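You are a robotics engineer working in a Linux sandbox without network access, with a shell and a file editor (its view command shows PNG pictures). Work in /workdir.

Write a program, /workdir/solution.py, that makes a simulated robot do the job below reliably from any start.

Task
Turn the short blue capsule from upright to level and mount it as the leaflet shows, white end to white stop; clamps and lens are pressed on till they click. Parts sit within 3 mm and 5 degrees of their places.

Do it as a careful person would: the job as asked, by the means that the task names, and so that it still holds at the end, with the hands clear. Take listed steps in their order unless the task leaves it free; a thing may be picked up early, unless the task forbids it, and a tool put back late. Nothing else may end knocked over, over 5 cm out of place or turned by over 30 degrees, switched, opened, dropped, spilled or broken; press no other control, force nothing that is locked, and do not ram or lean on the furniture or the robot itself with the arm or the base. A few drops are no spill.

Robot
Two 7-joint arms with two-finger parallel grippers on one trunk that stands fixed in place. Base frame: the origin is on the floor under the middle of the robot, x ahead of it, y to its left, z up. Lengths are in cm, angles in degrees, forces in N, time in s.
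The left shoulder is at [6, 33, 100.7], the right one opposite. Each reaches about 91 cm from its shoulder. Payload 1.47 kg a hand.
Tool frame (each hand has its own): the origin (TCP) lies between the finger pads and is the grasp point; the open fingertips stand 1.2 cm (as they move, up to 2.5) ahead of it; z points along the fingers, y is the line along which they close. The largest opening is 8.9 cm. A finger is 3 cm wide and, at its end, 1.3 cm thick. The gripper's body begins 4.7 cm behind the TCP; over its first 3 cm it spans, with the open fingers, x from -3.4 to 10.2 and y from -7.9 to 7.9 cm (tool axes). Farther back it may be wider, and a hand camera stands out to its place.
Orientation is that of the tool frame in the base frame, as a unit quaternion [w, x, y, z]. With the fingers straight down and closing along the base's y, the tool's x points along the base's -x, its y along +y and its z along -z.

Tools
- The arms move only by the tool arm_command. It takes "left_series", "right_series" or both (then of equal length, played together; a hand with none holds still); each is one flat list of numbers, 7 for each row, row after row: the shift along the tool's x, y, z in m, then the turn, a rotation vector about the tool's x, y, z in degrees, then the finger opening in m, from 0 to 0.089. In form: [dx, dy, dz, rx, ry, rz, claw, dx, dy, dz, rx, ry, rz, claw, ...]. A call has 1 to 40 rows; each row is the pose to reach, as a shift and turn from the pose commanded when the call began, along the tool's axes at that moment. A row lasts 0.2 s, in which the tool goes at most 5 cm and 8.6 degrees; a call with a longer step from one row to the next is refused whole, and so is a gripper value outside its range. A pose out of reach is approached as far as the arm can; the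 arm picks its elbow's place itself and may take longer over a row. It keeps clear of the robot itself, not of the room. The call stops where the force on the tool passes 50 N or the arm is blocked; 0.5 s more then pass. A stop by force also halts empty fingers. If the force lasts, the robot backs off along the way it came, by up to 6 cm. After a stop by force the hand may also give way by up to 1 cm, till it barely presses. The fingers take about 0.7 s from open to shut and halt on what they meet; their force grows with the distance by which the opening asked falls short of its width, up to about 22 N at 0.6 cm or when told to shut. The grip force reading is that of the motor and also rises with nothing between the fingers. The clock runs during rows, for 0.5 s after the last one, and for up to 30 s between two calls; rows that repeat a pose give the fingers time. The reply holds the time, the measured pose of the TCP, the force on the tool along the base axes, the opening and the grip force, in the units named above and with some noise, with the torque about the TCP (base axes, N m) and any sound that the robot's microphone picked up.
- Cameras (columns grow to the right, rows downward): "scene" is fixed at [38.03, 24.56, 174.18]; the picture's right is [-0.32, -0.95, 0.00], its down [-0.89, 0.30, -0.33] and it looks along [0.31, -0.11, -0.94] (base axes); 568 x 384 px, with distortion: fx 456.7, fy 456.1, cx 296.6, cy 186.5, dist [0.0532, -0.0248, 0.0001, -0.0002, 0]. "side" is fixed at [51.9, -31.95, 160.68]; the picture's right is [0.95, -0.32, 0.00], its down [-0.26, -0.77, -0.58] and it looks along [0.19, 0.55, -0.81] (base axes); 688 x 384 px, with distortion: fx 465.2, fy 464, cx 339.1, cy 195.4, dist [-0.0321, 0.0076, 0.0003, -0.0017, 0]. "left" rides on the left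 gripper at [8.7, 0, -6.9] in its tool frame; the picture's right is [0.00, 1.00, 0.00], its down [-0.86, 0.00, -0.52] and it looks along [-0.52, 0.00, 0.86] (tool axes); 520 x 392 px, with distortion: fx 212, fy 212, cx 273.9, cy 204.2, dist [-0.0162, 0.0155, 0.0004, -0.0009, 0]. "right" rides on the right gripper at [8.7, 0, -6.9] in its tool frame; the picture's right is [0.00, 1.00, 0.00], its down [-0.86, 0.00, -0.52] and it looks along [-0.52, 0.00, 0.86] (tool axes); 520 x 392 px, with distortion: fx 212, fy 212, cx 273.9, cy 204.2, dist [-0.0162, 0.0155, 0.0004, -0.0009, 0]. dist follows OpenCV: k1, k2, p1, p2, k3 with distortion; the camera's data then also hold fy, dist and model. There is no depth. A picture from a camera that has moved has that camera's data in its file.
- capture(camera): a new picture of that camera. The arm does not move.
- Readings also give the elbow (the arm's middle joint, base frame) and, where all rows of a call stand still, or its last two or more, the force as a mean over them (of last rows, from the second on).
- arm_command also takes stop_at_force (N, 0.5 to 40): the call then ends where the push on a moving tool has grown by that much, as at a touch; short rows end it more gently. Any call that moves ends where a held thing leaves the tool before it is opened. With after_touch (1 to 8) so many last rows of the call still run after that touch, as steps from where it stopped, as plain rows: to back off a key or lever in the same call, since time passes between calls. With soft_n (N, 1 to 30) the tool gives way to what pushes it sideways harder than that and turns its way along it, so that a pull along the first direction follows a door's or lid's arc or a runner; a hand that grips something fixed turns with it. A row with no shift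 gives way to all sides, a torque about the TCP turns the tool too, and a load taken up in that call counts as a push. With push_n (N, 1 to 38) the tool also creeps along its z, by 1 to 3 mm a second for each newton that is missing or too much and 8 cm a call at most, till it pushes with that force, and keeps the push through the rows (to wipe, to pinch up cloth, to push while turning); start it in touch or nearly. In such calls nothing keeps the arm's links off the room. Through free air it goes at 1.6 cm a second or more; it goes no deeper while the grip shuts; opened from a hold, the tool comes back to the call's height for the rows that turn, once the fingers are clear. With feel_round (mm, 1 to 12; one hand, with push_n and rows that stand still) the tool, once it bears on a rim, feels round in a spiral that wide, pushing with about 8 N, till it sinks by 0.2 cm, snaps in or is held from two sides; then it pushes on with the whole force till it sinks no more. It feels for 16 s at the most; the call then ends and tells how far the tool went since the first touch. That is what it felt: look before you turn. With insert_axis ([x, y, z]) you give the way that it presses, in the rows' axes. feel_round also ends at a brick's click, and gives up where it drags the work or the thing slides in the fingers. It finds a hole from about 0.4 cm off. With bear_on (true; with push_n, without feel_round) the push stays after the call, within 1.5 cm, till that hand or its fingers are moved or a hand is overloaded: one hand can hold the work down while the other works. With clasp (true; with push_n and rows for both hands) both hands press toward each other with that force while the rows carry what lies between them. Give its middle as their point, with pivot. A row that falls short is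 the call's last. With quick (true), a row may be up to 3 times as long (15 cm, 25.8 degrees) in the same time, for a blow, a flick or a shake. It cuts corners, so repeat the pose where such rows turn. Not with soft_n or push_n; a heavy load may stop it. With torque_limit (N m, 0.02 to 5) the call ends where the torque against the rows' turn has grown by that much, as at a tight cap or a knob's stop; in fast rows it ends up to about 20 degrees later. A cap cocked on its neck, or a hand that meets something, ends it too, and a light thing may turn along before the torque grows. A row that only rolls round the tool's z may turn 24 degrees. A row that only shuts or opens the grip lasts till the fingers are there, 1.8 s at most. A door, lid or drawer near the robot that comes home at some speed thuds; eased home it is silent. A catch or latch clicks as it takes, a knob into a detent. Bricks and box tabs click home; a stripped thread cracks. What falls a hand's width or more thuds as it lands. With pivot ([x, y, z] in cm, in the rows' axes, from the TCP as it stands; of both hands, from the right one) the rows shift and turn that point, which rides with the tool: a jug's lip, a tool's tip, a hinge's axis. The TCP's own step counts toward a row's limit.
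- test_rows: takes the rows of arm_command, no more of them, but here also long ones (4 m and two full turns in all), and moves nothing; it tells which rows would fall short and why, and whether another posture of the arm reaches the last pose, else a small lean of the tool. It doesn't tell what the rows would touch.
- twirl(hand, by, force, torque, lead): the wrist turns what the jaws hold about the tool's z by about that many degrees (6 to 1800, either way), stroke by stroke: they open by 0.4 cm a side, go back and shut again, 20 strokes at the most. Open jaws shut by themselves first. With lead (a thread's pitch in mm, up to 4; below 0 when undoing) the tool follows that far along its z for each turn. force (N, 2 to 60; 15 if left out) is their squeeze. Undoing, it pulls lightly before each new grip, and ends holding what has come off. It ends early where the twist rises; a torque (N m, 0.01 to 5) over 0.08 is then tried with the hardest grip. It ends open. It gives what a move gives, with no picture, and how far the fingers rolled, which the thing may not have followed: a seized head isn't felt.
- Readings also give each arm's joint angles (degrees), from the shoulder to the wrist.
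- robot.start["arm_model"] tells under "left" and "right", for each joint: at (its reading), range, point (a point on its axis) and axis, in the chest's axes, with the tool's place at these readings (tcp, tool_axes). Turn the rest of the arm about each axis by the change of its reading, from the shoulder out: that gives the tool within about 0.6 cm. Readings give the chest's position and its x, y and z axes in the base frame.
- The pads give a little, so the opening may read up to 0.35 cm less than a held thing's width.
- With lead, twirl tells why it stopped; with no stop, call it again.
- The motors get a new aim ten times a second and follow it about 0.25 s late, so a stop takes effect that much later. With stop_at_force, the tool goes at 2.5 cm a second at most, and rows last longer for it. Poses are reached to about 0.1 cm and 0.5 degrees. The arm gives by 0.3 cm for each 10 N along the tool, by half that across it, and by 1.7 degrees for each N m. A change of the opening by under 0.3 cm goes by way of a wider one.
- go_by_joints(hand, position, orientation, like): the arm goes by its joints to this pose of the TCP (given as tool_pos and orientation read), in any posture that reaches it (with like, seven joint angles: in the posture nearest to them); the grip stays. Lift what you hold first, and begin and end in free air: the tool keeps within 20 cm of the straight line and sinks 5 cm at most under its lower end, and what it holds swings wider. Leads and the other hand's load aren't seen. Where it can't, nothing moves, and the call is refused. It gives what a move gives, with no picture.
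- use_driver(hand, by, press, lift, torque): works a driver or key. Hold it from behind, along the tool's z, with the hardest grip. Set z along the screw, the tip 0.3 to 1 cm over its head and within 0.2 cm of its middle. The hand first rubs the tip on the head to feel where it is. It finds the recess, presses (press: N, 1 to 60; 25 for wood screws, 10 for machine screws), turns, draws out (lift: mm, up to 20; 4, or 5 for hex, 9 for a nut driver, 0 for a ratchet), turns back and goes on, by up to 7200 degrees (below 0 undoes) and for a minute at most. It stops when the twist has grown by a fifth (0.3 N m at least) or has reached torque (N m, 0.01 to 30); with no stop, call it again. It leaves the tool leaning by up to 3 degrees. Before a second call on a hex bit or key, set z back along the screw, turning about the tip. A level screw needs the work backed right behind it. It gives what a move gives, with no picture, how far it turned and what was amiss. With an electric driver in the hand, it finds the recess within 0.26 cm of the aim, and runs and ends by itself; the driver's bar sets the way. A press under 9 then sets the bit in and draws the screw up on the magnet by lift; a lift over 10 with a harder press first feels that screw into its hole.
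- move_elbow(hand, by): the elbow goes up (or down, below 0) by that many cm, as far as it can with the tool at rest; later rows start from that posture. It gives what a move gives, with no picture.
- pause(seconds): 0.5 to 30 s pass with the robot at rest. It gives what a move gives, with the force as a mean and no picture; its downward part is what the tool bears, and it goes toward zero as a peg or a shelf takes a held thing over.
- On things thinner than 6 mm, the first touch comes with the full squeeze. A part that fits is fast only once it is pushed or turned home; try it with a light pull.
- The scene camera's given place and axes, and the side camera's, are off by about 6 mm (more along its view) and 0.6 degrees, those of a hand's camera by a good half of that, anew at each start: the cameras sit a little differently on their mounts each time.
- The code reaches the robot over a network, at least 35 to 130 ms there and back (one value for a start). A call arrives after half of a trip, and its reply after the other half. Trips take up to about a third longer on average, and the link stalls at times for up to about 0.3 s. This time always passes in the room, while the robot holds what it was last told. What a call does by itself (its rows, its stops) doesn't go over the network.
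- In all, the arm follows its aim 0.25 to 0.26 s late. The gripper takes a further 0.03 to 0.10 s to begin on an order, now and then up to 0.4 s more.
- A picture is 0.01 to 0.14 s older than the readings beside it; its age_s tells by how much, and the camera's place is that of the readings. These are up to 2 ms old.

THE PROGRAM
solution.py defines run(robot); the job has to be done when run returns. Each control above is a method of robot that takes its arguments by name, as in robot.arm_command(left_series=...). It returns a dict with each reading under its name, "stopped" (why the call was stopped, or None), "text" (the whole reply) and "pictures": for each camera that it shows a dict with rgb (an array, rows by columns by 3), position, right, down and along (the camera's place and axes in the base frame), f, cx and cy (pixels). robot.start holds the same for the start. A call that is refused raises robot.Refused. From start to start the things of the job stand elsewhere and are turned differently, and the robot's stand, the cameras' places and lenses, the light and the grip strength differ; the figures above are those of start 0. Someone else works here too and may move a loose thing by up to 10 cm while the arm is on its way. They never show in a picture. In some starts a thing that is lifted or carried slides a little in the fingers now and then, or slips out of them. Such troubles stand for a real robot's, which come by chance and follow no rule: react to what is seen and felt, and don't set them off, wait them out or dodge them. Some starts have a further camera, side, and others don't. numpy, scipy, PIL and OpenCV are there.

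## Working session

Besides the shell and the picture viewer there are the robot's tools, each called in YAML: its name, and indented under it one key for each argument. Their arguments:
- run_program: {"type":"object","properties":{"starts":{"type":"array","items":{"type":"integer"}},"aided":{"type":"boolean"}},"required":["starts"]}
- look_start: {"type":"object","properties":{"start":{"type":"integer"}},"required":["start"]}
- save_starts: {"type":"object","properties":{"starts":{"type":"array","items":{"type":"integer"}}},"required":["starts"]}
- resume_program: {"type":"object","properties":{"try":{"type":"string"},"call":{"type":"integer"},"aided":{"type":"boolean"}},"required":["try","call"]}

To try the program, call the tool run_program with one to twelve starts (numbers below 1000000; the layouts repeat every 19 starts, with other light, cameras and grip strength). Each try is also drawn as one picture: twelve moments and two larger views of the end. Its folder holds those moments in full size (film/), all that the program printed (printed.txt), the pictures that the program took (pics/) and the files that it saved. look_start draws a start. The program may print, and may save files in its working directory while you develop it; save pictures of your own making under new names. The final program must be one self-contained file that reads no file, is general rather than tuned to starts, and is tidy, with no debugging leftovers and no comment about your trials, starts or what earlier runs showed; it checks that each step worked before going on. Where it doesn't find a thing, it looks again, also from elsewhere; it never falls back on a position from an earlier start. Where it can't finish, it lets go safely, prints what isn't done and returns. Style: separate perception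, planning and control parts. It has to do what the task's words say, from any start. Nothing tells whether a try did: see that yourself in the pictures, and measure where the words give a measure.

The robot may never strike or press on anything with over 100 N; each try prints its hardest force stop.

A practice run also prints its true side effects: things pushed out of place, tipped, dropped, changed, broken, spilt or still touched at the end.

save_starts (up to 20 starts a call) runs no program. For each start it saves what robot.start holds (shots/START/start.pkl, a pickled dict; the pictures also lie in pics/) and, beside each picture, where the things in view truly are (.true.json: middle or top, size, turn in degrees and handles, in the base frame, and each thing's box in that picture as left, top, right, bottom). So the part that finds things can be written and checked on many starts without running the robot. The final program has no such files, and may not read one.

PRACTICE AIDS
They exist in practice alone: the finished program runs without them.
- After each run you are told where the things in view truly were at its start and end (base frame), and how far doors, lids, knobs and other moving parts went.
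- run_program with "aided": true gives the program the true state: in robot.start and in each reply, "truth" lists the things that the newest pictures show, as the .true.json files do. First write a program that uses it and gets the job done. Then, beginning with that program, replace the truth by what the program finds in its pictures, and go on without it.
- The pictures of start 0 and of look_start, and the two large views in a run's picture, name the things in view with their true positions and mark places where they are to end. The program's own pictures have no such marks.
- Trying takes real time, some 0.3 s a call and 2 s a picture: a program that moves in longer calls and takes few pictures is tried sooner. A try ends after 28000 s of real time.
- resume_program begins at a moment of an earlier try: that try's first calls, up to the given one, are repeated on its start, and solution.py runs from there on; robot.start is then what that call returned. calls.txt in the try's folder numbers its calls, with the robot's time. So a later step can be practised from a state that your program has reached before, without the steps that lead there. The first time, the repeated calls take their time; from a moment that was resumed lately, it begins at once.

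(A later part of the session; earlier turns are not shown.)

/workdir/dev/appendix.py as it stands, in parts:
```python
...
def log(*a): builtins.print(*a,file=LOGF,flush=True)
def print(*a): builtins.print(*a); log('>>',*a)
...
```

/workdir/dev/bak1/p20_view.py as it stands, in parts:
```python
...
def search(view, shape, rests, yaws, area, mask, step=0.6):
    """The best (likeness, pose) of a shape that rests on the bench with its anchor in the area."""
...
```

View /workdir/runs/035_start303/film.png

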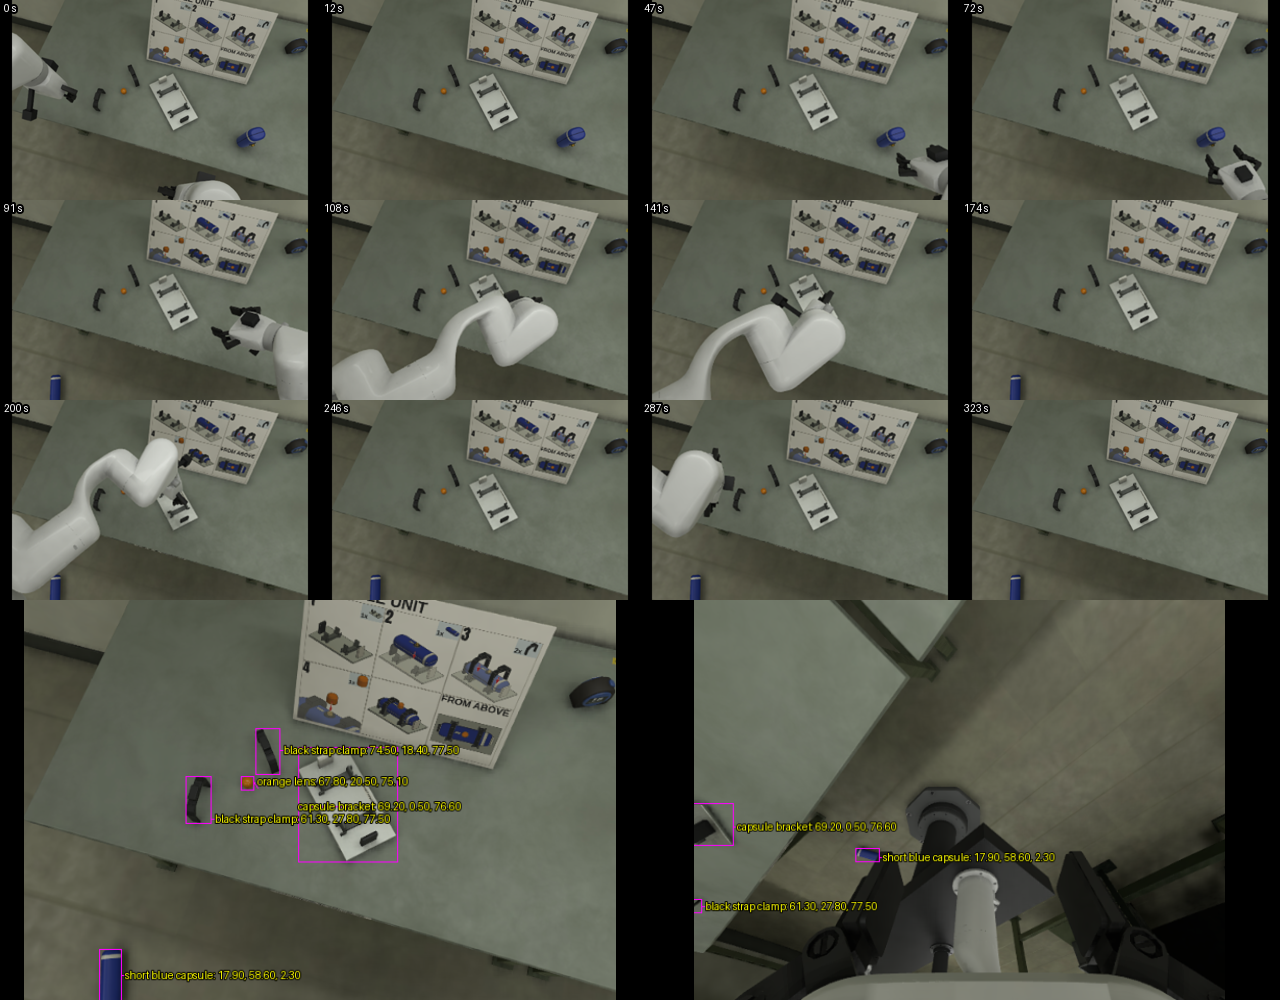

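```bash
cd /workdir/runs; for d in 032_* 034_* 035_*; do if grep -q "slipped" $d/log.txt; then echo "##### $d"; python - $d <<'P'
import sys,re
L=open(sys.argv[1]+'/log.txt').read().split('\n')
for i,l in enumerate(L):
    if 'slipped' in l:
        calls=[x for x in L[:i] if x.startswith('   #')]
        k=len(calls)-1
        while k>0 and not re.search(r' w0\.[01]',calls[k]) and k>len(calls)-5: k-=1
        ph=[x for x in L[:i] if x.startswith('==')][-1]
        print(' ',l,ph)
        for x in calls[k-1:k+1]: print('     ',re.sub(r' e\[.*?\] F\[.*?\]','',x)[:150], re.findall(r'heard.*',x))
        nxt=[x for x in L[i:] if 'SETTLED' in x][:1]
        print('     ->',nxt)
P
fi; done
```

```text
##### 034_start115
  >> Trouble: the capsule slipped out of the fingers. == mount
         #38 t=91.5 r goj  at [ 70.38 -19.3   88.14] w5.61 q[ 20  26  -8 108 -47  18  12]   []
         #39 t=92.7 r goj  at [ 70.2  -18.69  87.74] w0.0 q[ 19  27  -6 108 -48  19  18] stopped (right hand): the held thing left the tool; the commanded p []
     -> ['    SETTLED capsule [ 86.07 -36.41  76.22] [0. 0. 1.] ']
  >> Trouble: the capsule slipped out of the fingers. == mount
         #72 t=161.8 r rows5 {'stop_at_force': 9} at [ 85.   -37.48  78.64] w5.6    []
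         #73 t=164.0 r rows12  at [ 85.23 -37.48  84.56] w0.03  stopped in row 8 (right hand): the held thing left the tool; the commanded pose is now the m []
     -> ['    SETTLED capsule [ 85.85 -36.51  76.22] [-0.  0.  1.] ']
  >> Trouble: the capsule slipped out of the fingers. == mount
         #111 t=231.4 r rows6  at [ 64.89 -22.46  87.35] w5.6    []
         #113 t=234.2 r rows6  at [ 69.3  -12.12  87.39] w0.02  stopped in row 6 (right hand): the held thing left the tool; the commanded pose is now the m []
     -> ['    SETTLED capsule [ 69.58 -11.46  79.7 ] [-0.14  0.83 -0.53] ']
##### 034_start133
  >> Trouble: the capsule slipped out of the fingers. == mount
         #37 t=88.3 l rows4 {'stop_at_force': 9} at [59.68 -7.02 84.42] w5.61    []
         #38 t=91.4 l rows11  at [59.66 -6.87 93.67] w0.0  stopped in row 11 (left hand): the held thing left the tool; the commanded pose is now the measur []
     -> ['    SETTLED capsule [60.43 -6.78 82.48] [ 1. -0.  0.] ']
##### 035_start302
  >> Trouble: the capsule slipped out of the fingers. == set_down
         #80 t=180.2 r goj  at [ 60.11 -27.46  87.87] w5.6 q[  -3   31   -1   90   25   78 -133]  ['heard: thud'] ["heard: thud']"]
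         #81 t=181.4 r rows3  at [ 60.08 -27.49  87.86] w0.03  stopped in row 3 (right hand): the held thing left the tool; the commanded pose is now the me []
     -> ['    SETTLED capsule [ 59.69 -26.36  76.22] [ 0. -0.  1.] ']
  >> Trouble: the capsule slipped out of the fingers. == mount
         #114 t=260.7 l rows5 {'stop_at_force': 9} at [ 59.44 -25.84  78.48] w5.6    []
         #115 t=263.4 l rows11  at [ 59.48 -25.75  87.35] w0.0  stopped in row 11 (left hand): the held thing left the tool; the commanded pose is now the m []
     -> ['    SETTLED capsule [ 59.39 -27.34  76.22] [0. 0. 1.] ']
  >> Trouble: the capsule slipped out of the fingers. == mount
         #149 t=330.6 l rows12  at [ 58.96 -26.21  87.69] w5.62    []
         #151 t=333.5 l goj  at [70.29 -1.42 87.54] w0.02 q[ 22  42   4  81  27  37 -58] stopped (left hand): the held thing left the tool; the commanded po []
     -> ['    SETTLED capsule [70.98 -5.5  80.08] [ 0.25 -0.21  0.94] ']
##### 035_start303
  >> Trouble: the capsule slipped out of the fingers. == set_down
         #36 t=85.4 r rows11  at [ 60.08 -29.54  94.18] w5.6    []
         #38 t=88.8 r goj  at [ 61.33 -17.83  93.95] w0.01 q[ -2  13   4 116  64  51  81] stopped (right hand): the held thing left the tool; the commanded  ["heard: thud, thud']"]
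     -> []
##### 035_start306
  >> Trouble: the lens slipped out of the fingers. == mount
         #150 t=303.6 l rows4 {'stop_at_force': 4.5} at [68.57 25.72 78.59] w2.18    []
         #151 t=306.5 l rows12  at [68.47 25.54 87.46] w0.0  stopped in row 12 (left hand): the held thing left the tool; the commanded pose is now the meas []
     -> ['    SETTLED lens [63.13 26.45 75.1 ] [ 1. -0.  0.] ']
##### 035_start307
  >> Trouble: the capsule slipped out of the fingers. == mount
         #72 t=169.4 r rows5 {'stop_at_force': 9} at [ 59.92 -32.98  78.37] w5.6    []
         #73 t=172.8 r rows12  at [ 59.87 -32.93  87.44] w0.01  stopped in row 12 (right hand): the held thing left the tool; the commanded pose is now the  []
     -> ['    SETTLED capsule [ 59.36 -32.17  77.03] [-0.    0.05 -1.  ] ']
##### 035_start309
  >> Trouble: the capsule slipped out of the fingers. == mount
         #38 t=86.9 r rows3  at [60.95 -3.57 87.84] w5.6    []
         #39 t=89.3 r rows6  at [71.77 -5.35 87.82] w0.0  stopped in row 6 (right hand): the held thing left the tool; the commanded pose is now the measure []
     -> ['    SETTLED capsule [76.37 -6.78 76.65] [-0.   -0.59 -0.81] ']
```

```bash
cd /workdir/runs; grep -n -B12 -A14 "does not reach" 035_start301/log.txt | cut -c1-230; echo; grep -n "ROUTE\|>>\|SETTLED\|^==" 035_start307/log.txt | cut -c1-250 | head -40
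```

```text
66-    grip capsule d [ 0.14 -0.01  0.1  -0.16  0.13  0.02] 0.71  0.4s
67-   #39 t=94.1 l goj  at [ 59.69 -10.99  90.08] e[-0.    0.01 -0.01] F[-0.5  0.5 -2.2] w5.59 q[ 44  55  24  66 -82  89  45]  
68-   #40 t=96.3 l goj  at [59.08 -3.63 89.5 ] e[ 0.12  0.1  -0.  ] F[ 0.4 -0.1 -0.8] w5.59 q[ 37  46  14  67 -42  82 -31]  
69-   #41 t=98.6 l goj  at [59.37 -3.39 95.36] e[-0.05 -0.05  0.  ] F[-0.1 -0.1 -1.5] w5.59 q[  32   37    4   67   -2   76 -108]  
70-   #42 t=99.7 l goj  at [62.76 -5.56 87.33] e[ 0.03  0.03 -0.03] F[ 0.1  0.5 -1.9] w5.59 q[  32   51    4   58   -3   72 -108]  
71-   #43 t=100.8 l rows3  at [62.73 -5.53 87.31] e[ 0.    0.06 -0.05] F[-0.15  0.18 -1.42] w5.59   
72-   #44 t=102.6 l rows6  at [56.14  3.11 87.18] e[ 0.01 -0.1  -0.15] F[ 0.1  1.1 -1.8] w5.59   
73-  look 10 left 0.0s 
74-    grip capsule d [-0.  0. -0.  0.  0.  0.] 0.77  0.2s
75-   #46 t=104.7 l rows6  at [62.67 -5.96 87.3 ] e[-0.06 -0.37 -0.06] F[ 0.7  0.  -1.1] w5.59   
76-    refine bracket [63.38 -5.01 74.  ] d [-0.1  -0.09  0.    0.21] 0.88 
77-   #47 t=108.1 l rows12 {'stop_at_force': 6} at [62.73 -4.86 82.8 ] e[-0.03  0.6   0.08] F[ 0.4  0.7 -1. ] w5.59   
78:>> Trouble: the left arm does not reach its aim.
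79-== put_aside
80-   #48 t=109.5 l rows4 {'stop_at_force': 9} at [62.67 -5.04 84.16] e[-0.06 -0.18 -0.14] F[-0.6  0.  -2.1] w5.59   
81-   #49 t=111.3 l rows6  at [62.79 -5.04 87.31] e[ 0.06 -0.18 -0.07] F[ 0.3  0.7 -1.2] w5.59   
82-  look 11 left 0.0s 
83-    grip capsule d [-0. -0. -0.  0.  0.  0.] 0.69  0.3s
84-== set_down
85-   #51 t=114.2 l goj  at [64.96 12.24 88.  ] e[-0.02 -0.3  -0.01] F[ 0.4  0.1 -1.6] w5.59 q[ 19  35   1  83  -1  62 -97]  
86-   #52 t=115.5 l goj  at [59.89 29.13 87.29] e[ 0.08 -0.1  -0.07] F[ 1.1  0.7 -1.6] w5.59 q[  4  19   0 109   0  52 -86]  
87-   #53 t=117.4 l rows3  at [59.87 29.26 87.26] e[ 0.06  0.03 -0.1 ] F[-0.08  0.19 -1.35] w5.59   
88-  look 12 left 0.0s 
89-    grip capsule d [-0. -0. -0.  0.  0.  0.] 0.74  0.3s
90-   #55 t=122.9 l rows20 {'stop_at_force': 5} at [59.74 29.39 78.72] e[-0.07  0.16 -0.14] F[ 0.3  0.  -1.7] w5.59   
91-== touch_down
92-   #56 t=125.5 l rows16 {'stop_at_force': 3} at [59.7  29.3  76.84] e[-0.04 -0.09  1.38] F[-0.3 -0.1  0.5] w5.59  stopped in row 10 (left hand): the force on the tool changed by as much as was asked; the commanded pose now l 

1:== overview
19:== inspect
44:== inspect
52:ROUTE capsule left g34 c=0.2 q=[ 62  49  -2  64 -54  52 -92] at [ 55.12 -27.57  82.48] up[1. 0. 0.] -> left g34 c=0.8 q=[ 47  61   5  56   8  24 -18] at [ 59.83 -33.    76.22] up[0. 0. 1.] DOWN 2.3s
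53:== take
74:== set_down
85:== touch_down
91:== inspect
100:ROUTE capsule right g9 c=0.0 q=[  -5   22    2  103    9   61 -128] at [ 59.68 -33.01  76.22] up[0. 0. 1.] -> right g9 c=0.0 q=[ 17  42   2  75   1  53 -14] at [ 71.57 -10.11  78.08] up[0. 0. 1.] SEAT 2.5s
101:== take
115:== mount
120:>> Trouble: the capsule slipped out of the fingers.
122:== track_down
123:== overview
130:== examine
147:    SETTLED capsule [ 59.36 -32.17  77.03] [-0.    0.05 -1.  ] 
149:ROUTE capsule right g147 c=0.1 q=[  10   21    1  106  -29   62 -105] at [ 59.36 -32.17  77.03] up[-0.  0. -1.] -> right g147 c=0.2 q=[ 25  44  -2  78 -53 105 133] at [ 60.03 -32.65  82.48] up[1. 0. 0.] DOWN 2.2s
150:== take
160:>> Trouble: the capsule is not where the grasp was planned.
162:ROUTE capsule right g137 c=0.0 q=[-6 26  0 95 17 72 38] at [ 59.33 -32.    77.03] up[ 0. -0. -1.] -> right g137 c=0.2 q=[ 25  36   0  92 -59  96 134] at [ 59.83 -32.6   82.48] up[1. 0. 0.] DOWN 2.2s
163:== take
181:== set_down
195:== touch_down
201:== inspect
218:ROUTE capsule right g172 c=0.3 q=[ 29  27  -5 108 -63  78 134] at [ 59.57 -32.8   82.48] up[-1. -0.  0.] -> right g172 c=0.2 q=[  -8   12   10  126  -34   20 -152] at [ 59.83 -32.6   76.77] up[0. 1. 0.] DOWN 14.5s
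219:== take
236:>> Trouble: the capsule is not where the grasp was planned.
239:ROUTE capsule right g5 c=0.4 q=[ 26  31  -3  93 -51  90 -50] at [ 59.72 -32.46  82.48] up[-1. -0.  0.] -> right g5 c=0.0 q=[ 18  30   1 103  19  19 -30] at [ 71.57 -10.11  78.08] up[0. 0. 1.] SEAT 1.7s
240:== take
262:== mount
291:== confirm
295:ROUTE clamp left g0 c=0.0 q=[   3   31    1   89    0   60 -108] at [66.65 29.37 74.  ] up[0. 0. 1.] -> left g0 c=0.0 q=[  33   33   -1   85    0   62 -148] at [58.31  0.   74.  ] up[0. 0. 1.] DOWN 3.6s
296:== take
314:== set_down
324:== touch_down
330:ROUTE clamp right g0 c=0.0 q=[  33   33   -1   85    0   62 -148] at [58.31  0.   74.  ] up[0. 0. 1.] -> right g0 c=0.2 q=[ 20  40  -2  73   2  66 -14] at [ 67.76 -12.38  74.85] up[0. 0. 1.] SEAT 3.9s
331:== take
353:== mount
397:== confirm
401:ROUTE clamp left g0 c=0.0 q=[ 18  27  -1  95   0  58 148] at [61.91 15.16 74.  ] up[0. 0. 1.] -> left g0 c=0.0 q=[30 30  0 90  0 60 30] at [58.31  3.   74.  ] up[0. 0. 1.] DOWN 1.4s
```

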